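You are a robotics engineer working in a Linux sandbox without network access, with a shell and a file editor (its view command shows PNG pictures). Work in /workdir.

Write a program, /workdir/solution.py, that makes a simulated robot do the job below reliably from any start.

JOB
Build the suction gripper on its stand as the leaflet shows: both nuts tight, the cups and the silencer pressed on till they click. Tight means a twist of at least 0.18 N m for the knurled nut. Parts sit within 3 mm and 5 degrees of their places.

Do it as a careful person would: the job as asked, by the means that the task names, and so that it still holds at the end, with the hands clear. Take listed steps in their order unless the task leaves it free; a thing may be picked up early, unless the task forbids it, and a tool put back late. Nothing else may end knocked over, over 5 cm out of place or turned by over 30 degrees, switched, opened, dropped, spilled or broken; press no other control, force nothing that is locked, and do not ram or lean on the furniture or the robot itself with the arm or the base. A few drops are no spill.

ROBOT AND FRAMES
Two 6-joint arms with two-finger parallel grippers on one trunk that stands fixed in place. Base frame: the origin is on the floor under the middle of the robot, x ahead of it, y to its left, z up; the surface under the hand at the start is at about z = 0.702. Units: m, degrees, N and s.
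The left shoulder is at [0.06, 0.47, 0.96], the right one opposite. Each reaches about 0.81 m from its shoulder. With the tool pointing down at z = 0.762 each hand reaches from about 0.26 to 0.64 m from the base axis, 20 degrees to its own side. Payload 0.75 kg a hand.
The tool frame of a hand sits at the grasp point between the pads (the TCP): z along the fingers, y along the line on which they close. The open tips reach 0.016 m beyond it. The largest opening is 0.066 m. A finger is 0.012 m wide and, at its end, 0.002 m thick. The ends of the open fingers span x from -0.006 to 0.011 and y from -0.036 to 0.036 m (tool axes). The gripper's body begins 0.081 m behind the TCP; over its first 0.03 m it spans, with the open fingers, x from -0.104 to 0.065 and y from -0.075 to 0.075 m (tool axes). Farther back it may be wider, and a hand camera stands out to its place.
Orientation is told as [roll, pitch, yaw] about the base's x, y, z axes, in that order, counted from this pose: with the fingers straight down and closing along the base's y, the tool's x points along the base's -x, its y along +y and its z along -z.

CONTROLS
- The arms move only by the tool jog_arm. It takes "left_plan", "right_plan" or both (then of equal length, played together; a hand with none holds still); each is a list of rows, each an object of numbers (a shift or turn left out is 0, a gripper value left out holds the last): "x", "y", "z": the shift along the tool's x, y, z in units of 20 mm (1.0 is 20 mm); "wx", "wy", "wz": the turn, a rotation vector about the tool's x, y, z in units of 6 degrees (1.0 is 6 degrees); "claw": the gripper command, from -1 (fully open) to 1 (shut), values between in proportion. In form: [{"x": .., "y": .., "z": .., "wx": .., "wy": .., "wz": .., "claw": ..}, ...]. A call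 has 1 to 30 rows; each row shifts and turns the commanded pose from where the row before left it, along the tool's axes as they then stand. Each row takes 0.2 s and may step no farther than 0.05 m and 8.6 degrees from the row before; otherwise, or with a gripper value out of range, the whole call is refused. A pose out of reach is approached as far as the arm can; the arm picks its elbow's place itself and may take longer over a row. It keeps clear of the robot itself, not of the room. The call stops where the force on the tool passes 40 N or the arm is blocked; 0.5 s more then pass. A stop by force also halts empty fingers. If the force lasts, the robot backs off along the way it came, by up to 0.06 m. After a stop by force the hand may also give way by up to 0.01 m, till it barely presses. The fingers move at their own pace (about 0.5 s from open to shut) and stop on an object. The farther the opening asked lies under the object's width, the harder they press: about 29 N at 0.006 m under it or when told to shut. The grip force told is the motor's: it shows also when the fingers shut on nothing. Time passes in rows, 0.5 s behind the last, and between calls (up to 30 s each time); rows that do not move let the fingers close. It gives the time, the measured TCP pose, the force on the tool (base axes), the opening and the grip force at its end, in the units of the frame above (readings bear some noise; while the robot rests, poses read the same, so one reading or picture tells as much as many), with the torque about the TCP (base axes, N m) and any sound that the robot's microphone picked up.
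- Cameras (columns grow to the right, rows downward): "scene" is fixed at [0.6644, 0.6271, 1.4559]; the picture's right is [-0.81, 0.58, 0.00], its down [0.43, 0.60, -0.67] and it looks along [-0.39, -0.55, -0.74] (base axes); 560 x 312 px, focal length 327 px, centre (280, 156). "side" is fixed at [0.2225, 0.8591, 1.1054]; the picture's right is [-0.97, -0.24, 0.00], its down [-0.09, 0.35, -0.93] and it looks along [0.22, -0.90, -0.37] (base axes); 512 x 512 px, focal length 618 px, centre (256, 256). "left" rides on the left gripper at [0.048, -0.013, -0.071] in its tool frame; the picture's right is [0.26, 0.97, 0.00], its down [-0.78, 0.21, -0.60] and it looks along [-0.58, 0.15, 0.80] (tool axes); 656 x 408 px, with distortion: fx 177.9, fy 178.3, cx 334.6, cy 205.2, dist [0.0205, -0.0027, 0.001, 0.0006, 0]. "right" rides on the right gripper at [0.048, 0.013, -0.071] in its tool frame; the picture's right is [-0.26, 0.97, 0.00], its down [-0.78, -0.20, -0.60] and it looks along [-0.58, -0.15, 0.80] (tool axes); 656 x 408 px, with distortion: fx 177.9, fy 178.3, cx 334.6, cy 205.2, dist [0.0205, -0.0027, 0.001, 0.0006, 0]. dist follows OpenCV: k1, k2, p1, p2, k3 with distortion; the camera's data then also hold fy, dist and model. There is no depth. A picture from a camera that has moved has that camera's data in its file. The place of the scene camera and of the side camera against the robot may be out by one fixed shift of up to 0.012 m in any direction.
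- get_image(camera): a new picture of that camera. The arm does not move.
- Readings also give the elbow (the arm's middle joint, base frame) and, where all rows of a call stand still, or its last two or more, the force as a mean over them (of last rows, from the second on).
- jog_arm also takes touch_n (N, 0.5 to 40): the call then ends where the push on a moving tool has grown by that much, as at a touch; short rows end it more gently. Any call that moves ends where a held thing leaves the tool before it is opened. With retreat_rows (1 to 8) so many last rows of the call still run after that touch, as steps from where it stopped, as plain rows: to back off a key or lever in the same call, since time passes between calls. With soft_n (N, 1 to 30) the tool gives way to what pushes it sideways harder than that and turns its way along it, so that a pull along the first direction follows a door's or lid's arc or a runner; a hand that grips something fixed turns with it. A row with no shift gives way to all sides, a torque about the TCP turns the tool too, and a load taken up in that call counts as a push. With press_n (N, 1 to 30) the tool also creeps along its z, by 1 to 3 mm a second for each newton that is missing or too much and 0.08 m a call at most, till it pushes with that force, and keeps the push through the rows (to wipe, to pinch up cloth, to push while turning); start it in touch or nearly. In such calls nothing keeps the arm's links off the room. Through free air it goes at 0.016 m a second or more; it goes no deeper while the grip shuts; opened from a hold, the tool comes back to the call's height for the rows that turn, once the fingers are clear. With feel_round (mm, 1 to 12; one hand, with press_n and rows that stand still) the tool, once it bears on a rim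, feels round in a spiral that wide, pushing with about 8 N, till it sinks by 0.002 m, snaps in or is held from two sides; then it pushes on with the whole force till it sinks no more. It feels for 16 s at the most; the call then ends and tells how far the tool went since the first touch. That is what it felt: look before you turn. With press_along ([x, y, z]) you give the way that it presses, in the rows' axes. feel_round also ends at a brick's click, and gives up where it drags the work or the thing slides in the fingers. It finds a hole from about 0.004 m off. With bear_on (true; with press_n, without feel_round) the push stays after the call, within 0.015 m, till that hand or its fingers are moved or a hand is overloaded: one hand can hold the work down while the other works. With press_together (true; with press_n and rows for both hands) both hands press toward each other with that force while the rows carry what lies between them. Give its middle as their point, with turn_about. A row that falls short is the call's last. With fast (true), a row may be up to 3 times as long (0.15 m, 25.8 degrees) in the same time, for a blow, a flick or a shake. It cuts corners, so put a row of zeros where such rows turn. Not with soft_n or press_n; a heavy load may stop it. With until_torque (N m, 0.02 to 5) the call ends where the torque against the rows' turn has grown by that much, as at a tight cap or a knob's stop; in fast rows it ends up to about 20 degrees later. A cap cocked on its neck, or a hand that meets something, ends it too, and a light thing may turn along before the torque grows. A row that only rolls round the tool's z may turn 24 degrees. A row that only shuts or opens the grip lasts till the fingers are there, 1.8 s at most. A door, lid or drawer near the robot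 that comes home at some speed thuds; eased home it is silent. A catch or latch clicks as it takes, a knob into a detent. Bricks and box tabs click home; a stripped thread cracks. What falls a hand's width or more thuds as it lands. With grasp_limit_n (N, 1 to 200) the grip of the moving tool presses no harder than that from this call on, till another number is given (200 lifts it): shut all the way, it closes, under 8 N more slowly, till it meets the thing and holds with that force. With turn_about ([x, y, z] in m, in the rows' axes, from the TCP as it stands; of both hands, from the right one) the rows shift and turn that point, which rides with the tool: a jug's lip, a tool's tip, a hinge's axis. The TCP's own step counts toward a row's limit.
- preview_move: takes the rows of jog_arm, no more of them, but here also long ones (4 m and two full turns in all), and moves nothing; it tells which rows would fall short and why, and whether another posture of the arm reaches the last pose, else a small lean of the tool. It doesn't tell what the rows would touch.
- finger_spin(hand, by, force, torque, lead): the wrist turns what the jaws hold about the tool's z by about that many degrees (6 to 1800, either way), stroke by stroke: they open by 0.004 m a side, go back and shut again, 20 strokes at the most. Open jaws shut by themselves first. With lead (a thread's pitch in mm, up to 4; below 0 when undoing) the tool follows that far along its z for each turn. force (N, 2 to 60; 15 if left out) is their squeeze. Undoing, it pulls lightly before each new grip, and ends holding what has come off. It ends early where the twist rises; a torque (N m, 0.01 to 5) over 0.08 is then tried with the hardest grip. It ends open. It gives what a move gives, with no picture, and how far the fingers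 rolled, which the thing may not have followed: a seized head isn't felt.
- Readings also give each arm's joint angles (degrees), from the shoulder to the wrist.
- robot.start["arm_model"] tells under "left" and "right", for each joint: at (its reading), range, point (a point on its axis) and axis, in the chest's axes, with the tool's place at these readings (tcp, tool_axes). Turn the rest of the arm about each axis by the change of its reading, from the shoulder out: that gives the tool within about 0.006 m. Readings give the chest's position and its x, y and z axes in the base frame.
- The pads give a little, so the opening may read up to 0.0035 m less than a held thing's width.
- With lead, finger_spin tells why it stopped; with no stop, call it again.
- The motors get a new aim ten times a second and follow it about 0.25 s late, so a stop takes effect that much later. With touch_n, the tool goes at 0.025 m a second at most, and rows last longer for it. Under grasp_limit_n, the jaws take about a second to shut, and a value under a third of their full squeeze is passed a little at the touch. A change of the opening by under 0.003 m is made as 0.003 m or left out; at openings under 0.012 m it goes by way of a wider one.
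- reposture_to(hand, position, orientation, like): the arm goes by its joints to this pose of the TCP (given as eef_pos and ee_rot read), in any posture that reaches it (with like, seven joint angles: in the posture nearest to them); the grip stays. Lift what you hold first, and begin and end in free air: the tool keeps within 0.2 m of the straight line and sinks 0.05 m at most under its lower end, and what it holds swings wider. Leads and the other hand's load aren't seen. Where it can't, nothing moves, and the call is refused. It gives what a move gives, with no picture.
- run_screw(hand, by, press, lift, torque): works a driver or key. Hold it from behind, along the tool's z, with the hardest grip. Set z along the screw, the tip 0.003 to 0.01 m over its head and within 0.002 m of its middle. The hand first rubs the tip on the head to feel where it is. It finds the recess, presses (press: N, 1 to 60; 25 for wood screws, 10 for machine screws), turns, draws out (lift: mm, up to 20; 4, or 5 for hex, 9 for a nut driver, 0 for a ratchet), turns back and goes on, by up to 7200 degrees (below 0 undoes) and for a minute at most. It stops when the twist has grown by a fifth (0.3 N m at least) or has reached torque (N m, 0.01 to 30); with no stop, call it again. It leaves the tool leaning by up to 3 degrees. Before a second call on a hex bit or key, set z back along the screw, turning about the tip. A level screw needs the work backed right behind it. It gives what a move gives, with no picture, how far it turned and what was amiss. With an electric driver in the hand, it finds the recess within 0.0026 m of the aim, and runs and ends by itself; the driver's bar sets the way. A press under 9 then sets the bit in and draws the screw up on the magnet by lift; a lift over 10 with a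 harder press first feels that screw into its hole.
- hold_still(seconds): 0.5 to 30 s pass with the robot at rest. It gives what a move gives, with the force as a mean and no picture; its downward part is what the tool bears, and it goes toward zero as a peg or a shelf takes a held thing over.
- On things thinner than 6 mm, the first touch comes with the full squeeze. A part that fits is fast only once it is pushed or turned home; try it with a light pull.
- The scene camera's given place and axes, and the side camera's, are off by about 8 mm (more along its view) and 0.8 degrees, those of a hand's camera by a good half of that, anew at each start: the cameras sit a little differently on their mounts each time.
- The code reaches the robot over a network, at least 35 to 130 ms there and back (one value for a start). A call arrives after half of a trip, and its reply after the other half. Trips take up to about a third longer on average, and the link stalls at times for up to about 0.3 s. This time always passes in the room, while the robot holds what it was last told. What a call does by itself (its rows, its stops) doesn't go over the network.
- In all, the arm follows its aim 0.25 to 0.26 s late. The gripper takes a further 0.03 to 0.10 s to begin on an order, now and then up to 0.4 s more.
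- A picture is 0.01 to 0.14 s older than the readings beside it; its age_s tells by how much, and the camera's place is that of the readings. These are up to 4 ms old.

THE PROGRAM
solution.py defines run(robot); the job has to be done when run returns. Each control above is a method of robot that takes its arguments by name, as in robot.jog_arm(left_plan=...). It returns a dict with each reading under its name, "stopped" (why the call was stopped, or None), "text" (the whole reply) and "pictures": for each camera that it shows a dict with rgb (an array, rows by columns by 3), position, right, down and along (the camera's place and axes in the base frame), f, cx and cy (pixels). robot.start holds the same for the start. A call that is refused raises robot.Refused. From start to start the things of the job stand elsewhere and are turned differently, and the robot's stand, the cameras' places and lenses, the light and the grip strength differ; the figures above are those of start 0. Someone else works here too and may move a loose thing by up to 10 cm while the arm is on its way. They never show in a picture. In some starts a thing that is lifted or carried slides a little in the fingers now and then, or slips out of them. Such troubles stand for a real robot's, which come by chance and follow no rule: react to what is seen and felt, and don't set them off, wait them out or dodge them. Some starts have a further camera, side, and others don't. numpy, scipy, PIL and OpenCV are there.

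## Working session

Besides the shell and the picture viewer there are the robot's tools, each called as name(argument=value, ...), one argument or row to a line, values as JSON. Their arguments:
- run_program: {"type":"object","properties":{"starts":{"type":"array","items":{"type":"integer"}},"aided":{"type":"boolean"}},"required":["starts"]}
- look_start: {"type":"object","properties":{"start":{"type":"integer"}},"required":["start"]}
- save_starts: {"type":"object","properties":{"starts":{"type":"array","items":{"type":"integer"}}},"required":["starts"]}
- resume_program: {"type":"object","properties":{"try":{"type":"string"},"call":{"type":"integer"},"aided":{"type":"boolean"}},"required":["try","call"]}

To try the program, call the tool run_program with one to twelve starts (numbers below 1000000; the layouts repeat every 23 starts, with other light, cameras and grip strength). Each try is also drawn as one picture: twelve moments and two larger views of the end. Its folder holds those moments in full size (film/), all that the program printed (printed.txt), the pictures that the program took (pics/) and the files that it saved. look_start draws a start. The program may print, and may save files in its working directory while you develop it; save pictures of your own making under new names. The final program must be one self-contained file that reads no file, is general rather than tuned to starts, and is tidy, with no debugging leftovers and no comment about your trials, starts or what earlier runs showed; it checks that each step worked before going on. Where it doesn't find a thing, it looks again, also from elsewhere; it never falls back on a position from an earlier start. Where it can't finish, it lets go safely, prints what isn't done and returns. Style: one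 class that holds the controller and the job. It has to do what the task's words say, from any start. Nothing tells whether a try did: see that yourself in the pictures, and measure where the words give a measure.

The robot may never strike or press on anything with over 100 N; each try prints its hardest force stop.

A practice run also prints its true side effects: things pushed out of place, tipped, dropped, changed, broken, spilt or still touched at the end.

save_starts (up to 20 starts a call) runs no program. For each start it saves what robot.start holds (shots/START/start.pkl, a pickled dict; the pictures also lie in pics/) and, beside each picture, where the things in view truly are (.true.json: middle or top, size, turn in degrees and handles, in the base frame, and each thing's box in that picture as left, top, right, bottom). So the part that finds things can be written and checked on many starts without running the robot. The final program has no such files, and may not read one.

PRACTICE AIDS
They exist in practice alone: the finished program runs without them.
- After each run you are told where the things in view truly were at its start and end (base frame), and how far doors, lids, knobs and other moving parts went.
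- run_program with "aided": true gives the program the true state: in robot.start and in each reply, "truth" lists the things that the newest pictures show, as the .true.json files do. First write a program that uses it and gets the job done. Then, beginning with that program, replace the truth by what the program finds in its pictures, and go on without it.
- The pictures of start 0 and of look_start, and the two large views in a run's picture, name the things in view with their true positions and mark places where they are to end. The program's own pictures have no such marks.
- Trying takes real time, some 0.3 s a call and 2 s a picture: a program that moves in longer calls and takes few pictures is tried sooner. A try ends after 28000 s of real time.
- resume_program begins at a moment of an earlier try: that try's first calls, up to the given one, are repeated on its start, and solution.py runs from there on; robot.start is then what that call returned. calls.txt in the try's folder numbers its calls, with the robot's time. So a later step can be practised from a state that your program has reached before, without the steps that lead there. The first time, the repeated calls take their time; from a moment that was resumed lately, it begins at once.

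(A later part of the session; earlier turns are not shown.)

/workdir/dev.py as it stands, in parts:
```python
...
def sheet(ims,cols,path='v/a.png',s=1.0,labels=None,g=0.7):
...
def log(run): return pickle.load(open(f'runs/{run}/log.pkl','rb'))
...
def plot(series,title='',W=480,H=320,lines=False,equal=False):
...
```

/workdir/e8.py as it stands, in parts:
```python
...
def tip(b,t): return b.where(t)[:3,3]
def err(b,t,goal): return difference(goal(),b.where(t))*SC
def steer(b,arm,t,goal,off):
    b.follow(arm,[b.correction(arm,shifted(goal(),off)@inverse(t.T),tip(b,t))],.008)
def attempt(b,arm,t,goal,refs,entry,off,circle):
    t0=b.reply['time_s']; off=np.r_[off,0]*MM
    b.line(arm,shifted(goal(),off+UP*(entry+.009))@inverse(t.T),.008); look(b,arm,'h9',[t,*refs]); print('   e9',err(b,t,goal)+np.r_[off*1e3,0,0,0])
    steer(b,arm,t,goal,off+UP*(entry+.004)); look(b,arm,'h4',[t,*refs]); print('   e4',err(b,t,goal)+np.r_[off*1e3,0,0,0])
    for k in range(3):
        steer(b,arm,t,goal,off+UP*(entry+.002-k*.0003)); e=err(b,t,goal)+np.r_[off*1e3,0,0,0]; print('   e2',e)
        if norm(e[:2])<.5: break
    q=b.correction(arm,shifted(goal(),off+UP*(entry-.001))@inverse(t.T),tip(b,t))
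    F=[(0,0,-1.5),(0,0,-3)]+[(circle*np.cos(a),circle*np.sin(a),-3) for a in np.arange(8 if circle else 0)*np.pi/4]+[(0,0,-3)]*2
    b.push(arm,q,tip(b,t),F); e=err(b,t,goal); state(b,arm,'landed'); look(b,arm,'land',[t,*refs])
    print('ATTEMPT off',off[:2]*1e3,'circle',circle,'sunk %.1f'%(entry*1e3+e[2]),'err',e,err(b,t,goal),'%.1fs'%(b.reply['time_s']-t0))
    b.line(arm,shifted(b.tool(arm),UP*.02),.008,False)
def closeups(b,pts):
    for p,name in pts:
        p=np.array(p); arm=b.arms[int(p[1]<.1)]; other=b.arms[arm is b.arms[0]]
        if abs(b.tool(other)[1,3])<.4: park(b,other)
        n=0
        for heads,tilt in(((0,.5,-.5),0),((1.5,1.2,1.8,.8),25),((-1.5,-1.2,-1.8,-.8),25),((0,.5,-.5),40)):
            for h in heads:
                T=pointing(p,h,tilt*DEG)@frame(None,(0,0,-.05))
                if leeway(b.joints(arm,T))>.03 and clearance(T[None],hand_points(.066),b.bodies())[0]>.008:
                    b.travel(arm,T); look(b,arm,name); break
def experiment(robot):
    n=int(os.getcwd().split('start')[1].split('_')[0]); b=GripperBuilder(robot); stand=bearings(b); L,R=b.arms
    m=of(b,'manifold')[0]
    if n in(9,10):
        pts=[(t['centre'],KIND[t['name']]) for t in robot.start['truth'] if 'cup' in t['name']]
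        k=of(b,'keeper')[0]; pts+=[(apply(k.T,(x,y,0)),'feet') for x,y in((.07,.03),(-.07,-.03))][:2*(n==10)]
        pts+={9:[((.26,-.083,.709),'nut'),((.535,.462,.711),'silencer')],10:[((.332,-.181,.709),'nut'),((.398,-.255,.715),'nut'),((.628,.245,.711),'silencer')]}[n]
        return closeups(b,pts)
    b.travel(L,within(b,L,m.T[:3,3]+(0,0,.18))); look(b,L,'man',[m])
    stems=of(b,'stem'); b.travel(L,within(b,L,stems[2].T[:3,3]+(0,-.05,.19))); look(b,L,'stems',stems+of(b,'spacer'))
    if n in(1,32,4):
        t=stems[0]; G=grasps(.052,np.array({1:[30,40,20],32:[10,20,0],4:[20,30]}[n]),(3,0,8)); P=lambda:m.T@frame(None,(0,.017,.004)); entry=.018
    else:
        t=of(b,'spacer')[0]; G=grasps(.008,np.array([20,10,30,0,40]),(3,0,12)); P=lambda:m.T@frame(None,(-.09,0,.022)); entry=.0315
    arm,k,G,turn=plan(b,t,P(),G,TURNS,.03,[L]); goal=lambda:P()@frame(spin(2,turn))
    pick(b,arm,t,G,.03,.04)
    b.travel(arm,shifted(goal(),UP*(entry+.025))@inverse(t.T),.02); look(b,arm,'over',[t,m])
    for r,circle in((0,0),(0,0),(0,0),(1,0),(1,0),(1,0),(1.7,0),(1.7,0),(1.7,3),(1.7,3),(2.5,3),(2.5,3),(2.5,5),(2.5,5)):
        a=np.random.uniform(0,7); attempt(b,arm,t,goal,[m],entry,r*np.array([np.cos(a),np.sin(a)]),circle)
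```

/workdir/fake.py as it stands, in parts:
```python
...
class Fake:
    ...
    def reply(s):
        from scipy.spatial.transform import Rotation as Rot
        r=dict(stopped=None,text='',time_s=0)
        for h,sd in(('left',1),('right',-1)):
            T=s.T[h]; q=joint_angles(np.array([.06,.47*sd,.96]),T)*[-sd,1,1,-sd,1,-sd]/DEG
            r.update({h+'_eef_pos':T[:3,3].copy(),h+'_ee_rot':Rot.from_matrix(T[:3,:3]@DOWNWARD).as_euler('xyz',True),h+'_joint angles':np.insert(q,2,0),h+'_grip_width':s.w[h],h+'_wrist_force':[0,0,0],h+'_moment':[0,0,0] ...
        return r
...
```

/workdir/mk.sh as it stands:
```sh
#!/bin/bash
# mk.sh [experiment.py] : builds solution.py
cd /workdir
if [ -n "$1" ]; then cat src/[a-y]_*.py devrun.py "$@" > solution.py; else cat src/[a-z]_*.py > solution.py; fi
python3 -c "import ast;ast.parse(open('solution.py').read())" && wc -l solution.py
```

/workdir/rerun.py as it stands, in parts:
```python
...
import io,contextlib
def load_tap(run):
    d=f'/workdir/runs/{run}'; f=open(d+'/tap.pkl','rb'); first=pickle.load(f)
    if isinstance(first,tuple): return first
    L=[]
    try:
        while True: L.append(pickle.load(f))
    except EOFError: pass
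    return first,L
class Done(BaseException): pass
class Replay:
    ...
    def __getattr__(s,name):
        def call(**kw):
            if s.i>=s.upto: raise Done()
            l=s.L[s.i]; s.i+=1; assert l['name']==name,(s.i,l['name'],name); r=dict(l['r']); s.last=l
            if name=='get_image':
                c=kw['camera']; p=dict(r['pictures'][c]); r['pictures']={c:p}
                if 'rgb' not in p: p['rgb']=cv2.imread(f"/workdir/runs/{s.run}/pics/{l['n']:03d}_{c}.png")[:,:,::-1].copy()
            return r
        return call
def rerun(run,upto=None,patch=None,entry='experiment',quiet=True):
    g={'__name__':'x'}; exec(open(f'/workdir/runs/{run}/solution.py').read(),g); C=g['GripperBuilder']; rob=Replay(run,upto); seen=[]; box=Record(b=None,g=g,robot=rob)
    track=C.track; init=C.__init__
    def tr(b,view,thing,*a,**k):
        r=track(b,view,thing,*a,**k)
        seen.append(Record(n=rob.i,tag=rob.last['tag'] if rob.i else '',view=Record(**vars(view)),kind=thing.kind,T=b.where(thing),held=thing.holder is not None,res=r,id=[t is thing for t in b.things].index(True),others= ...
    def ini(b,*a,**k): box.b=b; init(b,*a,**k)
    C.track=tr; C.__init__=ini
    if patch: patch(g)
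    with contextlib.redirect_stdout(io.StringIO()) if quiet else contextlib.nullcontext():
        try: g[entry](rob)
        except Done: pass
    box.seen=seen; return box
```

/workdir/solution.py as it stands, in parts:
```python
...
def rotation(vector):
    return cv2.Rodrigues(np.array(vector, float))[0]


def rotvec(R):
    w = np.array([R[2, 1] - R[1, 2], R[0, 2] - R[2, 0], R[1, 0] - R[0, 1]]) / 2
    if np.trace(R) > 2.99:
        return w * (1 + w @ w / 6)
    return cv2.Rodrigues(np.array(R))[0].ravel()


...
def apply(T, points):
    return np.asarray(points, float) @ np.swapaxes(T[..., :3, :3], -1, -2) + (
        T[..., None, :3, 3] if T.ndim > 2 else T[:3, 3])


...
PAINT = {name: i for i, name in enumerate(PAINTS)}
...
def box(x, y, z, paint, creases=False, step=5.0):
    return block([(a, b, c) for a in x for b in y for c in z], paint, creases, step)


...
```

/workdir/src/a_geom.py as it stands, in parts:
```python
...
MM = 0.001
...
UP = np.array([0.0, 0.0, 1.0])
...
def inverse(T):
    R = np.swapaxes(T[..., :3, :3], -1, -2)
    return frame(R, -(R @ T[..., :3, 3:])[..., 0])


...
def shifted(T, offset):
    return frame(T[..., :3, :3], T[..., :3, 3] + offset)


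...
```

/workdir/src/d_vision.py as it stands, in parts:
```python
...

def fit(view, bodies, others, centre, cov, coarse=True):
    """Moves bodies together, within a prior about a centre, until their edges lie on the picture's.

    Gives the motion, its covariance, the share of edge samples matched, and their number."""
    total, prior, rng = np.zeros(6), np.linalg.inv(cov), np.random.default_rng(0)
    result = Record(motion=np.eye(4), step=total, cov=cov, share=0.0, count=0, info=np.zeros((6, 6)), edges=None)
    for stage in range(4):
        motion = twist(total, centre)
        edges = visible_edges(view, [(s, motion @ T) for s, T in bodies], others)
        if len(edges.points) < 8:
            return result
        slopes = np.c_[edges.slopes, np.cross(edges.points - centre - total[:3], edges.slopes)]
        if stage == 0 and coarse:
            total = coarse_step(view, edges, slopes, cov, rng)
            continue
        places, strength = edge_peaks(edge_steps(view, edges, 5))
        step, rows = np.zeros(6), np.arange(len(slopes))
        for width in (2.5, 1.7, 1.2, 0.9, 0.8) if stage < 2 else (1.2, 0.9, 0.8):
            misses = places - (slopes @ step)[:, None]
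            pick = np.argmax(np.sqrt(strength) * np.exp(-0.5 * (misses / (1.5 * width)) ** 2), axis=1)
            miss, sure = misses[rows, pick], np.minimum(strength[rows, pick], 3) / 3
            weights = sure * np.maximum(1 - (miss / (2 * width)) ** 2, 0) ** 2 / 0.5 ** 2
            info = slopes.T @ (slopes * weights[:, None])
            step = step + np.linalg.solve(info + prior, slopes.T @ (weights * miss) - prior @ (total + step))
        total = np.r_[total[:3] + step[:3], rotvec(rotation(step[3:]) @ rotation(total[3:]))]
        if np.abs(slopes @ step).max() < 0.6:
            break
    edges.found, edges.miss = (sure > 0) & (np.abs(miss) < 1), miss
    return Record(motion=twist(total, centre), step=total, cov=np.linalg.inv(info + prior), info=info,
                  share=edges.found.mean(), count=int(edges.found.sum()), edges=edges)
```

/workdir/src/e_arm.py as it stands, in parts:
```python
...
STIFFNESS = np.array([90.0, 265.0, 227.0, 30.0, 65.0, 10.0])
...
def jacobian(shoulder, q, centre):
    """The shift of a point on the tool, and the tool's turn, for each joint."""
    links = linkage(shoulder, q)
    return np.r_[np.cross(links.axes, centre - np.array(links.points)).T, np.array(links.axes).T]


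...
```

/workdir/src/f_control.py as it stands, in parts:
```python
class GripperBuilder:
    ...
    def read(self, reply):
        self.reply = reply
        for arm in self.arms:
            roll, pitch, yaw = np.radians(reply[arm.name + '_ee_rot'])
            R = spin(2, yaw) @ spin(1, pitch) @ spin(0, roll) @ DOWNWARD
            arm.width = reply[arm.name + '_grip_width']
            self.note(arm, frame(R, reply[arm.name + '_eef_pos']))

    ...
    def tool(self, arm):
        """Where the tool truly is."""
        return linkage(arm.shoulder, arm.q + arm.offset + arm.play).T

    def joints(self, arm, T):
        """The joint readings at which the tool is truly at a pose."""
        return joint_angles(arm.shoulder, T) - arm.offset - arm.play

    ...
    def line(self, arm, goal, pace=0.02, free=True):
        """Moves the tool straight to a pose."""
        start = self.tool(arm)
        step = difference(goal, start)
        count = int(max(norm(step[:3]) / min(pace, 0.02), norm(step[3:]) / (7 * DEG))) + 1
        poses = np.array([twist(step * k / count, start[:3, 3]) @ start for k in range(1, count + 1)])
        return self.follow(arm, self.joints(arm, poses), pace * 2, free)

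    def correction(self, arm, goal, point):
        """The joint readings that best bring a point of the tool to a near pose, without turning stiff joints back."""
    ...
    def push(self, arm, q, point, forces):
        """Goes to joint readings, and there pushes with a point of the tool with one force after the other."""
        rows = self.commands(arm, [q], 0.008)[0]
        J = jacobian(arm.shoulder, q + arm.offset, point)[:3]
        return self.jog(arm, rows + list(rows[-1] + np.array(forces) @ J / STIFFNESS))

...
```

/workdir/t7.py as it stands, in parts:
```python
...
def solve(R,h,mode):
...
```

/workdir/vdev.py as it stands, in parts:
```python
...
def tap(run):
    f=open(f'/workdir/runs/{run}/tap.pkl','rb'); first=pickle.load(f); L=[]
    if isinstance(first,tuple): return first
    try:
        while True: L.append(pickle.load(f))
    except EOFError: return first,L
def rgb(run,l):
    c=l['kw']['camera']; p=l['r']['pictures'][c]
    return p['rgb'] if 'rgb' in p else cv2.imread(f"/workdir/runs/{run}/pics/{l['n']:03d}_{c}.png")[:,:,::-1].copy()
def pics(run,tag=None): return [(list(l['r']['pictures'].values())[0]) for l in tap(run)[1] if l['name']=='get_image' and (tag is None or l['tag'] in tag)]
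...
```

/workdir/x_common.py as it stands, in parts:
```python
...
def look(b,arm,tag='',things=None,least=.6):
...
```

View /workdir/v/a.png

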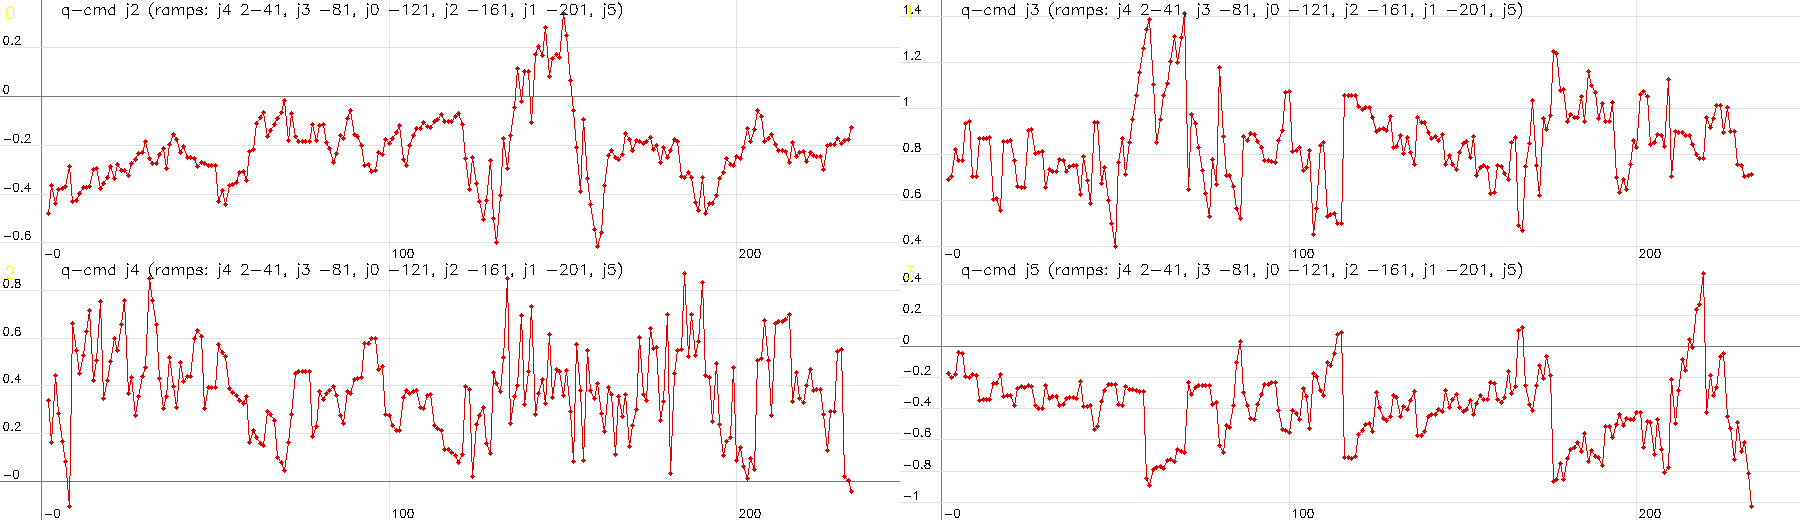

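```bash
cd /workdir && python3 - <<'E'
s=open('e8.py').read()
a=s.index('def attempt'); b=s.index('def closeups')
s=s[:a]+'''def hop(b,arm,t,goal,refs,entry,off,rows):
    t0=b.reply['time_s']; off=np.r_[off,0]*MM; at=lambda h:shifted(goal(),off+UP*(entry+h))@inverse(t.T)
    b.line(arm,at(.008),.008,False); steer(b,arm,t,goal,off+UP*(entry+.003)); e0=err(b,t,goal)
    q=b.correction(arm,at(-.0015),tip(b,t)); J=jacobian(arm.shoulder,q,tip(b,t))[2]; f=.0045/(J@(J/STIFFNESS))
    b.push(arm,q,tip(b,t),[(0,0,-f/2)]+[(0,0,-f)]*rows); e=err(b,t,goal); F=b.reply[arm.name+'_wrist_force']; look(b,arm,'land',[t,*refs]); e1=err(b,t,goal); e2=e1
    if entry*1e3+e[2]>2.5:
        b.push(arm,b.joints(arm,shifted(b.tool(arm),-UP*.004)),tip(b,t),[(0,0,-f/2),(0,0,-f)]); e2=err(b,t,goal)
    print('HOP',*np.round([*e0[:2],*e1[:2],entry*1e3+e[2],entry*1e3+e2[2],F[2],f,rows,*e1[3:5],b.reply['time_s']-t0],2))
    b.line(arm,shifted(b.tool(arm),UP*(entry+.005+e2[2]*MM)),.008,False)
'''+s[b:]
a=s.index('    for r,circle in')
s=s[:a]+'''    b.line(arm,shifted(goal(),UP*(entry+.009))@inverse(t.T),.008); look(b,arm,'h9',[t,m])
    for k in range(30): hop(b,arm,t,goal,[m],entry,np.random.normal(size=2)*.5*(k>8),2+8*(k%3==2))
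'''
open('e9.py','w').write(s)
E
./mk.sh x_common.py e9.py && python3 fake.py 1 2 && tail -2 /tmp/x_start1/log.txt | cut -c1-200
```

```text
1036 solution.py
calls 229 real 5 cpu 5
calls 231 real 3 cpu 9
  look left land WIDE | stem 0.22/22 BAD [ 3.3  4.4 -2.8 11.6 -8.8 -0.8] | manifold 0.14/38 BAD [ 5.8  4.8  6.1 -0.5  1.4 -0.8]
HOP 0.31 0.29 3.2 -2.59 5.97 14.3 0.0 4.95 10.0 -0.58 -0.49 0.0
```

run_program(
  starts=[1,32,4,2],
  aided=true,
)

```text
start 1: the program ran to its end; ended at 213 s after 204 calls; force stops 0; side effects: sg stem0 is still touched; picture: runs/012_start1/film.png
truly, at the start (base frame, m): gripper manifold middle [0.435, 0.234, 0.729], turned 3.0 degrees; keeper plate middle [0.49, -0.172, 0.72], turned 0.0 degrees; suction stem middle [0.357, 0.415, 0.745], turned -93.0 degrees; suction stem middle [0.354, 0.367, 0.745], turned -93.0 degrees; suction stem middle [0.407, 0.412, 0.745], turned -93.0 degrees; suction stem middle [0.404, 0.364, 0.745], turned -93.0 degrees; suction stem middle [0.456, 0.41, 0.745], turned -93.0 degrees; suction stem middle [0.454, 0.362, 0.745], turned -93.0 degrees; spacer middle [0.506, 0.408, 0.733], turned -93.0 degrees; spacer middle [0.504, 0.36, 0.733], turned -93.0 degrees; green suction cup middle [0.482, -0.025, 0.723], turned -170.0 degrees; green suction cup middle [0.409, -0.213, 0.713], turned 65.0 degrees; red suction cup middle [0.355, -0.356, 0.716], turned 45.0 degrees; red suction cup middle [0.55, -0.003, 0.728], turned 13.0 degrees; orange suction cup middle [0.313, -0.098, 0.712], turned -143.0 degrees; orange suction cup middle [0.497, -0.135, 0.712], turned 80.0 degrees
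truly, at the end (base frame, m): gripper manifold middle [0.431, 0.239, 0.729], turned 3.0 degrees; keeper plate middle [0.49, -0.172, 0.72], turned 0.0 degrees; suction stem middle [0.411, 0.255, 0.767], turned 58.0 degrees; suction stem middle [0.354, 0.367, 0.745], turned -93.0 degrees; suction stem middle [0.407, 0.412, 0.745], turned -93.0 degrees; suction stem middle [0.404, 0.364, 0.745], turned -93.0 degrees; suction stem middle [0.456, 0.41, 0.745], turned -93.0 degrees; suction stem middle [0.454, 0.362, 0.745], turned -93.0 degrees; spacer middle [0.506, 0.408, 0.733], turned -93.0 degrees; spacer middle [0.504, 0.36, 0.733], turned -93.0 degrees; green suction cup middle [0.482, -0.025, 0.723], turned -170.0 degrees; green suction cup middle [0.409, -0.213, 0.713], turned 65.0 degrees; red suction cup middle [0.355, -0.356, 0.716], turned 45.0 degrees; red suction cup middle [0.55, -0.003, 0.728], turned 13.0 degrees; orange suction cup middle [0.313, -0.098, 0.712], turned -143.0 degrees; orange suction cup middle [0.497, -0.135, 0.712], turned 80.0 degrees
calls 204 real 336 cpu 4

start 32: the program ran to its end; ended at 229 s after 215 calls; force stops 0; side effects: sg stem0 is still touched; picture: runs/012_start32/film.png
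truly, at the start (base frame, m): gripper manifold middle [0.282, 0.158, 0.729], turned 96.0 degrees; keeper plate middle [0.386, -0.174, 0.72], turned 0.0 degrees; suction stem middle [0.267, 0.397, 0.745], turned -90.0 degrees; suction stem middle [0.266, 0.349, 0.745], turned -90.0 degrees; suction stem middle [0.317, 0.397, 0.745], turned -90.0 degrees; suction stem middle [0.316, 0.349, 0.745], turned -90.0 degrees; suction stem middle [0.367, 0.397, 0.745], turned -90.0 degrees; suction stem middle [0.366, 0.349, 0.745], turned -90.0 degrees; spacer middle [0.417, 0.397, 0.733], turned -90.0 degrees; spacer middle [0.416, 0.349, 0.733], turned -90.0 degrees; green suction cup middle [0.253, -0.255, 0.713], turned -89.0 degrees; green suction cup middle [0.335, -0.038, 0.713], turned 165.0 degrees; red suction cup middle [0.453, -0.108, 0.718], turned 16.0 degrees; red suction cup middle [0.364, -0.327, 0.734], turned -89.0 degrees; orange suction cup middle [0.391, -0.215, 0.712], turned -105.0 degrees; orange suction cup middle [0.414, -0.326, 0.734], turned -89.0 degrees
truly, at the end (base frame, m): gripper manifold middle [0.277, 0.168, 0.729], turned 92.0 degrees; keeper plate middle [0.386, -0.174, 0.72], turned 0.0 degrees; suction stem middle [0.262, 0.138, 0.764], turned 80.0 degrees; suction stem middle [0.266, 0.349, 0.745], turned -90.0 degrees; suction stem middle [0.317, 0.397, 0.745], turned -90.0 degrees; suction stem middle [0.316, 0.349, 0.745], turned -90.0 degrees; suction stem middle [0.367, 0.397, 0.745], turned -90.0 degrees; suction stem middle [0.366, 0.349, 0.745], turned -90.0 degrees; spacer middle [0.417, 0.397, 0.733], turned -90.0 degrees; spacer middle [0.416, 0.349, 0.733], turned -90.0 degrees; green suction cup middle [0.253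, -0.255, 0.713], turned -89.0 degrees; green suction cup middle [0.335, -0.038, 0.713], turned 165.0 degrees; red suction cup middle [0.453, -0.108, 0.718], turned 16.0 degrees; red suction cup middle [0.364, -0.327, 0.734], turned -89.0 degrees; orange suction cup middle [0.391, -0.215, 0.712], turned -105.0 degrees; orange suction cup middle [0.414, -0.326, 0.734], turned -89.0 degrees
calls 215 real 357 cpu 4

start 4: the program ran to its end; ended at 213 s after 197 calls; force stops 0; side effects: sg stem0 is still touched; picture: runs/012_start4/film.png
truly, at the start (base frame, m): gripper manifold middle [0.422, 0.263, 0.729], turned -7.0 degrees; keeper plate middle [0.434, -0.192, 0.72], turned -3.0 degrees; suction stem middle [0.362, 0.427, 0.745], turned -95.0 degrees; suction stem middle [0.358, 0.379, 0.745], turned -95.0 degrees; suction stem middle [0.412, 0.423, 0.745], turned -95.0 degrees; suction stem middle [0.407, 0.375, 0.745], turned -95.0 degrees; suction stem middle [0.461, 0.418, 0.745], turned -95.0 degrees; suction stem middle [0.457, 0.371, 0.745], turned -95.0 degrees; spacer middle [0.511, 0.414, 0.733], turned -95.0 degrees; spacer middle [0.507, 0.366, 0.733], turned -95.0 degrees; green suction cup middle [0.527, -0.111, 0.713], turned -36.0 degrees; green suction cup middle [0.455, -0.308, 0.729], turned 73.0 degrees; red suction cup middle [0.37, -0.322, 0.734], turned 93.0 degrees; red suction cup middle [0.269, -0.248, 0.718], turned -34.0 degrees; orange suction cup middle [0.256, -0.144, 0.712], turned -134.0 degrees; orange suction cup middle [0.419, 0.012, 0.722], turned -178.0 degrees
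truly, at the end (base frame, m): gripper manifold middle [0.416, 0.266, 0.729], turned -6.0 degrees; keeper plate middle [0.434, -0.192, 0.72], turned -3.0 degrees; suction stem middle [0.404, 0.281, 0.768], turned -111.0 degrees; suction stem middle [0.358, 0.379, 0.745], turned -95.0 degrees; suction stem middle [0.412, 0.423, 0.745], turned -95.0 degrees; suction stem middle [0.407, 0.375, 0.745], turned -95.0 degrees; suction stem middle [0.461, 0.418, 0.745], turned -95.0 degrees; suction stem middle [0.457, 0.371, 0.745], turned -95.0 degrees; spacer middle [0.511, 0.414, 0.733], turned -95.0 degrees; spacer middle [0.507, 0.366, 0.733], turned -95.0 degrees; green suction cup middle [0.527, -0.111, 0.713], turned -36.0 degrees; green suction cup middle [0.455, -0.308, 0.729], turned 73.0 degrees; red suction cup middle [0.37, -0.322, 0.734], turned 93.0 degrees; red suction cup middle [0.269, -0.248, 0.718], turned -34.0 degrees; orange suction cup middle [0.256, -0.144, 0.712], turned -134.0 degrees; orange suction cup middle [0.419, 0.012, 0.722], turned -178.0 degrees
calls 197 real 318 cpu 3

start 2: the program ran to its end; ended at 214 s after 201 calls; force stops 0; side effects: sg spacer0 is still touched; picture: runs/012_start2/film.png
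truly, at the start (base frame, m): gripper manifold middle [0.455, 0.176, 0.729], turned 0.0 degrees; keeper plate middle [0.49, -0.272, 0.72], turned 0.0 degrees; suction stem middle [0.365, 0.329, 0.745], turned -96.0 degrees; suction stem middle [0.36, 0.281, 0.745], turned -96.0 degrees; suction stem middle [0.415, 0.324, 0.745], turned -96.0 degrees; suction stem middle [0.41, 0.276, 0.745], turned -96.0 degrees; suction stem middle [0.465, 0.319, 0.745], turned -96.0 degrees; suction stem middle [0.46, 0.271, 0.745], turned -96.0 degrees; spacer middle [0.514, 0.314, 0.733], turned -96.0 degrees; spacer middle [0.509, 0.266, 0.733], turned -96.0 degrees; green suction cup middle [0.312, -0.161, 0.713], turned 165.0 degrees; green suction cup middle [0.478, -0.322, 0.718], turned 100.0 degrees; red suction cup middle [0.442, -0.206, 0.718], turned 75.0 degrees; red suction cup middle [0.327, -0.407, 0.718], turned -164.0 degrees; orange suction cup middle [0.526, -0.379, 0.728], turned 95.0 degrees; orange suction cup middle [0.476, -0.383, 0.728], turned 67.0 degrees
truly, at the end (base frame, m): gripper manifold middle [0.446, 0.179, 0.729], turned -4.0 degrees; keeper plate middle [0.49, -0.272, 0.72], turned 0.0 degrees; suction stem middle [0.365, 0.329, 0.745], turned -96.0 degrees; suction stem middle [0.36, 0.281, 0.745], turned -96.0 degrees; suction stem middle [0.415, 0.324, 0.745], turned -96.0 degrees; suction stem middle [0.41, 0.276, 0.745], turned -96.0 degrees; suction stem middle [0.465, 0.319, 0.745], turned -96.0 degrees; suction stem middle [0.46, 0.271, 0.745], turned -96.0 degrees; spacer middle [0.339, 0.18, 0.769], turned -135.0 degrees; spacer middle [0.509, 0.266, 0.733], turned -96.0 degrees; green suction cup middle [0.312, -0.161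, 0.713], turned 165.0 degrees; green suction cup middle [0.478, -0.322, 0.718], turned 100.0 degrees; red suction cup middle [0.442, -0.206, 0.718], turned 75.0 degrees; red suction cup middle [0.327, -0.407, 0.718], turned -164.0 degrees; orange suction cup middle [0.526, -0.379, 0.728], turned 95.0 degrees; orange suction cup middle [0.476, -0.383, 0.728], turned 67.0 degrees
calls 201 real 328 cpu 3
```

```bash
cd /workdir && cat > t14.py <<'E'
from vdev import *
from dev import plot
ims=[]
for s in (1,32,4,2):
    A=np.array([[float(x) for x in l.split()[1:]] for l in open(f'runs/012_start{s}/log.txt') if l.startswith('HOP')])
    ok=A[:,5]>6.5
    print(s,ok.mean(),ok[A[:,8]>3].mean(),'time',A[:,-1].mean(),'f',A[0,7],'\n sunk',np.sort(A[:,4]).round(1),'\n sunk2',A[np.argsort(A[:,4]),5].round(1),'\n Fz',A[np.argsort(A[:,4]),6].round(1), 'scatter',A[:9,:2].std(0))
    z=[(A[~ok,2],A[~ok,3]),(A[ok,2],A[ok,3]),([-3,3],[-3,3])]; ims.append(plot(z,f'{s} landed',W=400,H=400))
sheet(ims,4,g=1)
E
python3 t14.py
```

```text
1 0.1 0.3 time 3.8133333333333335 f 4.81 
 sunk [0.8 0.9 0.9 1.  1.  1.  1.  1.1 1.1 1.1 1.1 1.1 1.2 1.2 1.2 1.2 1.2 1.2 1.2 1.2 1.3 1.3 1.3 1.3 1.3 1.4 1.4 4.9 5.1 6.5] 
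 sunk2 [ 1.3  1.2  1.2  1.3  1.3  1.2  1.2  1.4  1.3  1.3  1.3  1.3  1.3  1.3  1.3  1.3  1.3  1.2  1.3  1.3  1.3  1.4  1.3  1.3  1.6  1.3  1.3 11.9 11.6 14.8] 
 Fz [ 7.4  2.9  8.9  8.4  4.4 10.   8.5  7.3  5.2  6.3  8.6 11.1  5.1  6.7 10.9  8.2  8.4  0.2 10.7 12.6  8.7 10.5  8.3  8.6 10.9  5.6  6.   1.1  1.   1.4] scatter [2.51 0.99]
32 0.16666666666666666 0.1 time 4.243333333333334 f 5.68 
 sunk [-5.3 -5.2 -4.7 -3.  -2.7 -2.1 -2.  -1.8 -1.8  2.   2.2  2.4  2.5  2.5  2.6  3.2  3.2  3.2  3.3  3.3  3.7  3.8  4.3  4.5  4.7  4.9  5.2  6.3  6.5  6.5] 
 sunk2 [-5.7 -5.8 -4.6 -2.9 -3.1 -2.7 -2.1 -2.3 -2.1  2.4  2.4  1.6  2.3  2.1  3.6  3.5  2.9  4.2  0.8  4.   4.3  4.   5.1 11.7  3.   2.2 11.6 15.2 14.5 12.9] 
 Fz [ 1.4  0.3  0.8  1.6  1.3  1.5  1.2  1.2  1.8  1.3  5.  12.  11.4  3.  11.1  3.8  4.7 11.7  0.1  3.8  5.6  5.9  5.7  3.4  3.7  2.1  3.2  1.6  2.1  0.4] scatter [0.67 1.  ]
4 0.06666666666666667 0.0 time 3.93 f 5.55 
 sunk [1.  1.  1.1 1.1 1.1 1.1 1.1 1.1 1.2 1.2 1.2 1.2 1.2 1.2 1.3 1.3 1.3 1.3 1.3 1.4 1.4 1.4 1.4 1.5 1.5 1.5 1.5 1.5 5.4 6.8] 
 sunk2 [ 0.8  0.9  1.1  0.8  1.2  0.8  1.   1.1  1.   1.1  1.4  1.3  0.9  1.2  0.9  1.   1.   0.9  1.2  1.1  1.3  1.2  1.3  1.4  1.2  1.4  1.4  1.  11.8 13.5] 
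 Fz [ 8.7  6.4  9.   7.9 10.2  6.5 10.2  8.2  8.6  9.6  6.5 13.1 10.9  7.7 11.1  8.1 11.8  7.5  9.3 11.4  8.7  1.9 10.   7.3  0.3  6.9  9.7 10.7  0.6  1.3] scatter [1.23 1.  ]
2 0.13333333333333333 0.1 time 4.013333333333333 f 5.47 
 sunk [1.5 1.5 1.6 1.6 1.6 1.6 1.7 1.7 1.7 1.7 1.7 1.8 1.8 1.8 1.8 1.8 1.8 1.8 1.8 1.8 1.8 1.8 1.9 1.9 1.9 2.5 3.4 5.1 6.1 6.2] 
 sunk2 [ 1.9  1.7  1.6  1.9  1.8  1.6  1.8  1.9  2.   1.8  1.8  1.8  2.   1.7  2.   2.   2.1  1.8  1.7  1.4  1.9  1.6  1.9  1.9  2.   2.6 11.4 11.7 15.  11.8] 
 Fz [ 7.2  6.9  8.2 10.1  9.1  9.2  7.3 11.7  9.6 10.3  8.7 10.6 10.1  7.   8.   8.   9.7  8.3 10.3 10.5  6.8  9.   9.5  8.  10.3  8.8  2.  -0.4  1.8  1.9] scatter [1.39 0.98]
```

View /workdir/v/a.png

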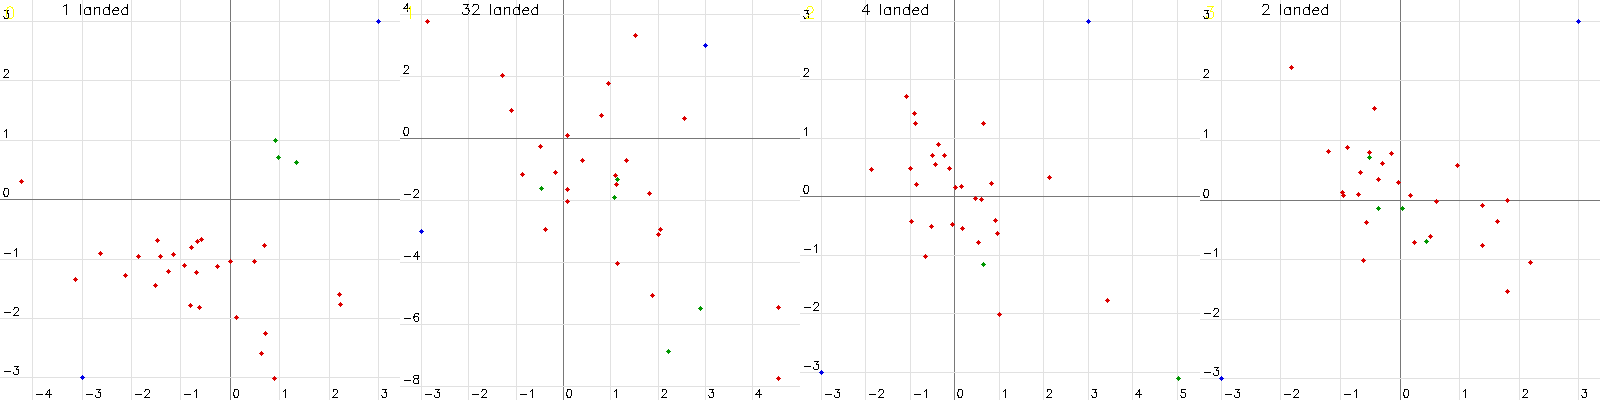

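```bash
cd /workdir && python3 - <<'E'
def sub(f,a,b):
    s=open(f).read(); assert s.count(a)>=1,(f,a); open(f,'w').write(s.replace(a,b))
sub('rerun.py',"""            l=s.L[s.i]; s.i+=1; assert l['name']==name,(s.i,l['name'],name); r=dict(l['r']); s.last=l
""","""            while s.L[s.i]['name']!=name:
                if name!='get_image': return s.reply
                s.reply=s.L[s.i]['r']; s.b.read(s.reply); s.i+=1
                if s.i>=s.upto: raise Done()
            l=s.L[s.i]; s.i+=1; r=dict(l['r']); s.last=l
            if name!='get_image': s.reply=r
""")
sub('rerun.py',"def rerun(run,upto=None,patch=None,entry='experiment',quiet=True):","def rerun(run,upto=None,patch=None,entry='experiment',quiet=True,code=None):")
sub('rerun.py',"exec(open(f'/workdir/runs/{run}/solution.py').read(),g);","exec(open(code or f'/workdir/runs/{run}/solution.py').read(),g); d='/tmp/x_'+run.split('_')[1]; os.makedirs(d,exist_ok=True); os.chdir(d);")
sub('rerun.py',"box.b=b;","box.b=rob.b=b;")
sub('rerun.py',"    box.seen=seen; return box","    os.chdir('/workdir'); box.seen=seen; return box")
s=open('src/d_vision.py').read()
s=s.replace("""        step, rows = np.zeros(6), np.arange(len(slopes))
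""","""        slopes, step, rows = np.c_[slopes, swelling(edges)], np.zeros(8), np.arange(len(slopes))
""")
s=s.replace("""            info = slopes.T @ (slopes * weights[:, None])
            step = step + np.linalg.solve(info + prior, slopes.T @ (weights * miss) - prior @ (total + step))
        total = np.r_[total[:3] + step[:3], rotvec(rotation(step[3:]) @ rotation(total[3:]))]
        if np.abs(slopes @ step).max() < 0.6:""","""            info = slopes.T @ (slopes * weights[:, None]) + prior
            step = step + np.linalg.solve(info, slopes.T @ (weights * miss) - prior @ (np.r_[total, 0, 0] + step))
        total = np.r_[total[:3] + step[:3], rotvec(rotation(step[3:6]) @ rotation(total[3:]))]
        if np.abs(slopes[:, :6] @ step[:6]).max() < 0.6:""")
s=s.replace("""    total, prior, rng = np.zeros(6), np.linalg.inv(cov), np.random.default_rng(0)
""","""    total, prior, rng = np.zeros(6), np.eye(8), np.random.default_rng(0)
    prior[:6, :6] = np.linalg.inv(cov)
""")
s=s.replace("cov=np.linalg.inv(info + prior), info=info,","cov=np.linalg.inv(info)[:6, :6], swell=step[6:],").replace(", info=np.zeros((6, 6)), edges=None",", edges=None")
s=s.replace("def fit(view","""def swelling(edges):
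    \"\"\"Blur and sheen widen or narrow outlines and holes a little; this much, in pixels, is left open.\"\"\"
    holes = edges.paints == PAINT['hole']
    return 0.6 * np.c_[~holes & (edges.paints != PAINT['crease']), holes]


def fit(view""")
open('src/d_vision.py','w').write(s)
E
cat > t16.py <<'E'
from rerun import *
from dev import plot
ims=[]
for s in (1,32,4,2):
    run=f'012_start{s}'; box=rerun(run,code='/workdir/solution.py')
    A=np.array([[float(x) for x in l.split()[1:]] for l in open(f'runs/{run}/log.txt') if l.startswith('HOP')]); ok=A[:,5]>6.5
    S=list({x.n:x for x in box.seen if x.tag=='land' and x.kind=='manifold'}.values()); t=[x for x in box.seen if x.tag=='land' and x.held]; t={x.n:x for x in t}
    seat=np.array((0,.017,.022) if s!=2 else (-.09,0,.0535))
    E=np.array([(apply(inverse(x.T),t[x.n].T[:3,3])-seat)*1e3 for x in S]); ok=ok[:len(E)]
    print(s,'blocked z',np.percentile(E[~ok,2],(10,50,90)),'entered',E[ok].round(1).tolist(),'swell',np.median([x.res.swell for x in t.values() if x.res.good],0),np.median([x.res.swell for x in S],0),'share',np.percentile([x.res.share for x in t.values()],(10,50,90)))
    ims.append(plot([(E[~ok,0],E[~ok,1]),(E[ok,0],E[ok,1]),([-3,3],[-3,3])],f'{s} landed',W=400,H=400))
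sheet(ims,4,g=1)
E
./mk.sh x_common.py e9.py && python3 t16.py
```

```text
1043 solution.py[ WARN:0@0.427] global loadsave.cpp:275 findDecoder imread_('/workdir/runs/012_start1/pics/006_right.png'): can't open/read file: check file path/integrity
Traceback (most recent call last):
  File "/workdir/t16.py", line 5, in <module>
    run=f'012_start{s}'; box=rerun(run,code='/workdir/solution.py')
                             ~~~~~^^^^^^^^^^^^^^^^^^^^^^^^^^^^^^^^^
  File "/workdir/rerun.py", line 40, in rerun
    try: g[entry](rob)
         ~~~~~~~~^^^^^
  File "<string>", line 1026, in experiment
  File "<string>", line 943, in bearings
  File "<string>", line 749, in snap
  File "/workdir/rerun.py", line 27, in call
    if 'rgb' not in p: p['rgb']=cv2.imread(f"/workdir/runs/{s.run}/pics/{l['n']:03d}_{c}.png")[:,:,::-1].copy()
                                ~~~~~~~~~~~~~~~~~~~~~~~~~~~~~~~~~~~~~~~~~~~~~~~~~~~~~~~~~~~~~~^^^^^^^^^^
TypeError: 'NoneType' object is not subscriptable
```

```bash
cd /workdir && ls runs/012_start1/pics | sed -n 7,20p; ls runs/012_start1/pics/*.png | wc -l; head -12 runs/012_start1/calls.txt; python3 -c "
from vdev import *
print([(l['n'],l['name']) for l in tap('012_start1')[1]][:12], sum(l['name']=='get_image' for l in tap('012_start1')[1]))"; ls runs/012_start1/pics/*.png | tail -3
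```

```text
000_side.json
000_side.png
003_right.json
003_right.png
007_right.json
007_right.png
009_right.json
009_right.png
011_right.json
011_right.png
013_right.json
013_right.png
016_right.json
016_right.png
55
1 2.0 s jog_arm
2 3.0 s jog_arm
3 3.1 s get_image
4 4.1 s jog_arm
5 5.5 s jog_arm
6 5.6 s get_image
7 7.2 s jog_arm
8 7.2 s get_image
9 9.0 s jog_arm
10 9.1 s get_image
11 10.4 s jog_arm
12 10.5 s get_image
[(1, 'jog_arm'), (2, 'jog_arm'), (3, 'get_image'), (4, 'jog_arm'), (5, 'jog_arm'), (6, 'get_image'), (7, 'jog_arm'), (8, 'get_image'), (9, 'jog_arm'), (10, 'get_image'), (11, 'jog_arm'), (12, 'get_image')] 51
runs/012_start1/pics/221_left.png
runs/012_start1/pics/226_left.png
runs/012_start1/pics/232_left.png
```

```bash
cd /workdir && python3 - <<'E'
def sub(f,a,b):
    s=open(f).read(); assert s.count(a)>=1,(f,a); open(f,'w').write(s.replace(a,b))
sub('vdev.py',"    except EOFError: return first,L","""    except (EOFError,pickle.UnpicklingError): pass
    files=sorted((f for f in glob.glob(f'/workdir/runs/{run}/pics/*.png') if not os.path.basename(f).startswith('000_')),key=lambda f:int(os.path.basename(f).split('_')[0]))
    G=[l for l in L if l['name']=='get_image']
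    for l,f in zip(G,files[len(files)-len(G):] if len(files)>=len(G) else files): l['file']=f
    return first,L""")
sub('vdev.py',"""cv2.imread(f"/workdir/runs/{run}/pics/{l['n']:03d}_{c}.png")""","cv2.imread(l['file'])")
s=open('rerun.py').read(); a=s.index('def load_tap'); b=s.index('class Done'); s=s[:a]+s[b:]
s=s.replace('load_tap(','tap(').replace("""cv2.imread(f"/workdir/runs/{s.run}/pics/{l['n']:03d}_{c}.png")[:,:,::-1].copy()""","rgb(s.run,l)")
open('rerun.py','w').write(s)
E
python3 t16.py
```

```text
Traceback (most recent call last):
  File "/workdir/t16.py", line 5, in <module>
    run=f'012_start{s}'; box=rerun(run,code='/workdir/solution.py')
                             ~~~~~^^^^^^^^^^^^^^^^^^^^^^^^^^^^^^^^^
  File "/workdir/rerun.py", line 32, in rerun
    try: g[entry](rob)
         ~~~~~~~~^^^^^
  File "<string>", line 1026, in experiment
  File "<string>", line 939, in bearings
  File "<string>", line 749, in snap
  File "/workdir/rerun.py", line 18, in call
    c=kw['camera']; p=dict(r['pictures'][c]); r['pictures']={c:p}
                           ~~~~~~~~~~~~~^^^
KeyError: 'left'
```

View /workdir/v/a.png

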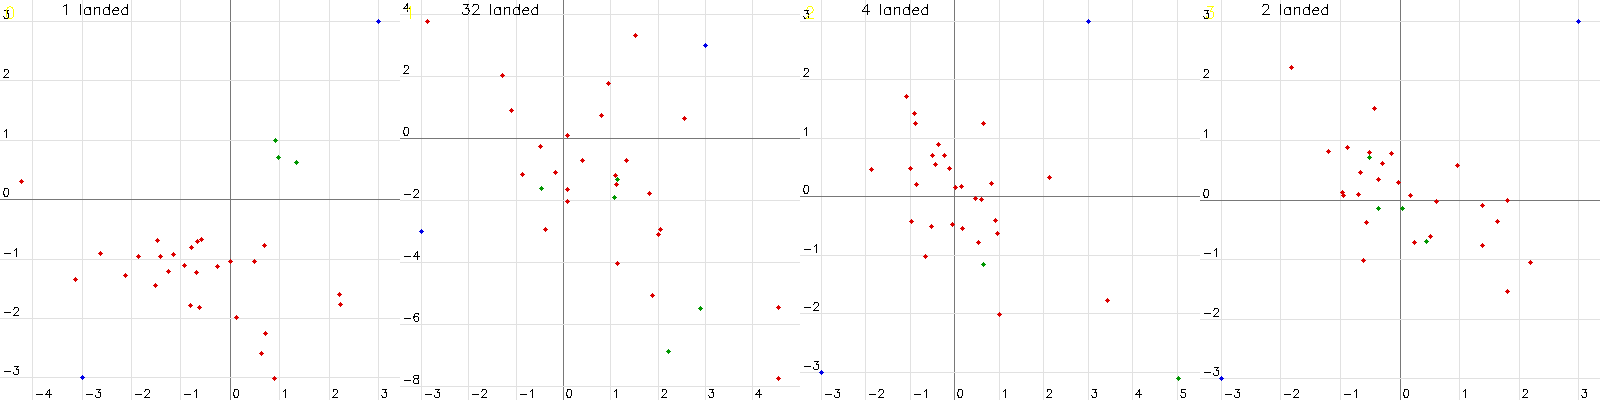

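```bash
cd /workdir && python3 - <<'E'
def sub(f,a,b):
    s=open(f).read(); assert s.count(a)>=1,(f,a); open(f,'w').write(s.replace(a,b))
sub('rerun.py',"""            while s.L[s.i]['name']!=name:
                if name!='get_image': return s.reply
                s.reply=s.L[s.i]['r']; s.b.read(s.reply); s.i+=1
""","""            while s.L[s.i]['name']!=name or name=='get_image' and s.L[s.i]['tag']!=s.tag:
                if name!='get_image': return s.reply
                if s.L[s.i]['name']=='get_image':
                    if s.tag=='': return s.shot
                else: s.reply=s.L[s.i]['r']; s.b.read(s.reply)
                s.i+=1
""")
sub('rerun.py',"            return r\n","                s.shot=r\n            return r\n")
E
python3 t16.py; grep ^stand /tmp/x_start1/log.txt runs/012_start1/log.txt
```

```text
1 blocked z [-1.19 -1.01 -0.88] entered [[-0.8, -0.6, -4.7], [-1.3, 0.1, -4.9], [-2.5, 0.4, -6.3]] swell [0.14 0.  ] [-0.1   0.25] share [0.86 0.91 0.95]
32 blocked z [-1.77  0.39  4.07] entered [[3.5, 1.7, -4.5], [2.5, 1.3, -3.7], [1.8, -0.3, -0.5], [6.5, 2.9, -0.3], [7.8, 2.0, -5.0]] swell [-0.19  0.65] [0.02 0.08] share [0.77 0.88 0.94]
4 blocked z [0.62 0.81 1.01] entered [[-1.6, -0.1, -3.6], [-5.6, 1.1, -4.9]] swell [-0.68  0.  ] [ 0.06 -0.23] share [0.85 0.86 0.87]
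2 blocked z [-1.41 -1.14 -0.67] entered [[-0.6, 1.2, -5.4], [-0.5, 0.3, -4.5], [-0.7, 0.5, -2.4], [-2.0, 2.0, -4.8]] swell [-0.31  0.6 ] [-0.59  0.46] share [0.86 0.91 0.96]
/tmp/x_start1/log.txt:stand 36.48051948051948 [ 0.39 -0.21  0.7 ]
/tmp/x_start1/log.txt:stand 33.421203438395416 [ 0.34 -0.2   0.7 ]
/tmp/x_start1/log.txt:stand 33.88925081433224 [ 0.44 -0.2   0.7 ]
runs/012_start1/log.txt:stand 141.7789757412399 [0.53 0.09 0.7 ]
runs/012_start1/log.txt:stand 141.05793450881612 [0.52 0.06 0.7 ]
runs/012_start1/log.txt:stand 179.4561933534743 [0.52 0.09 0.7 ]
```

```bash
cd /workdir
python3 - <<'E'
from vdev import *
ims=[];lab=[]
for run in('011_start10','011_start9'):
    L=[l for l in tap(run)[1] if l['name']=='get_image']
    print([(l['n'],l['tag'][:3]) for l in L if l['tag'] not in('','stand')])
    for l in L:
        if run=='011_start10' and l['tag'] not in('','stand','feet'):
            x=315 if l['kw']['camera']=='right' else 355; ims.append(rgb(run,l)[140:250,x-55:x+55]); lab.append(l['n'])
sheet(ims,8,s=2.1,labels=lab,g=.8)
E
```

```text
[(29, 'gre'), (31, 'gre'), (33, 'gre'), (35, 'gre'), (37, 'gre'), (39, 'gre'), (41, 'gre'), (43, 'red'), (45, 'red'), (47, 'red'), (49, 'red'), (51, 'red'), (53, 'red'), (55, 'red'), (57, 'ora'), (59, 'ora'), (61, 'ora'), (63, 'ora'), (65, 'ora'), (67, 'ora'), (70, 'ora'), (72, 'ora'), (74, 'fee'), (77, 'fee'), (79, 'fee'), (81, 'fee'), (83, 'fee'), (85, 'fee'), (87, 'fee'), (89, 'nut'), (91, 'nut'), (93, 'nut'), (95, 'nut'), (97, 'nut'), (99, 'nut'), (101, 'nut'), (103, 'nut'), (106, 'sil'), (108, 'sil'), (110, 'sil')]
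[(31, 'gre'), (33, 'gre'), (35, 'gre'), (37, 'gre'), (39, 'gre'), (41, 'gre'), (43, 'gre'), (45, 'gre'), (47, 'red'), (49, 'red'), (51, 'red'), (53, 'red'), (55, 'red'), (57, 'red'), (59, 'red'), (61, 'red'), (63, 'ora'), (65, 'ora'), (68, 'ora'), (70, 'ora'), (72, 'ora'), (74, 'ora'), (76, 'ora'), (78, 'ora'), (80, 'nut'), (82, 'nut'), (84, 'nut'), (86, 'nut'), (89, 'sil'), (91, 'sil'), (93, 'sil'), (95, 'sil')]
```

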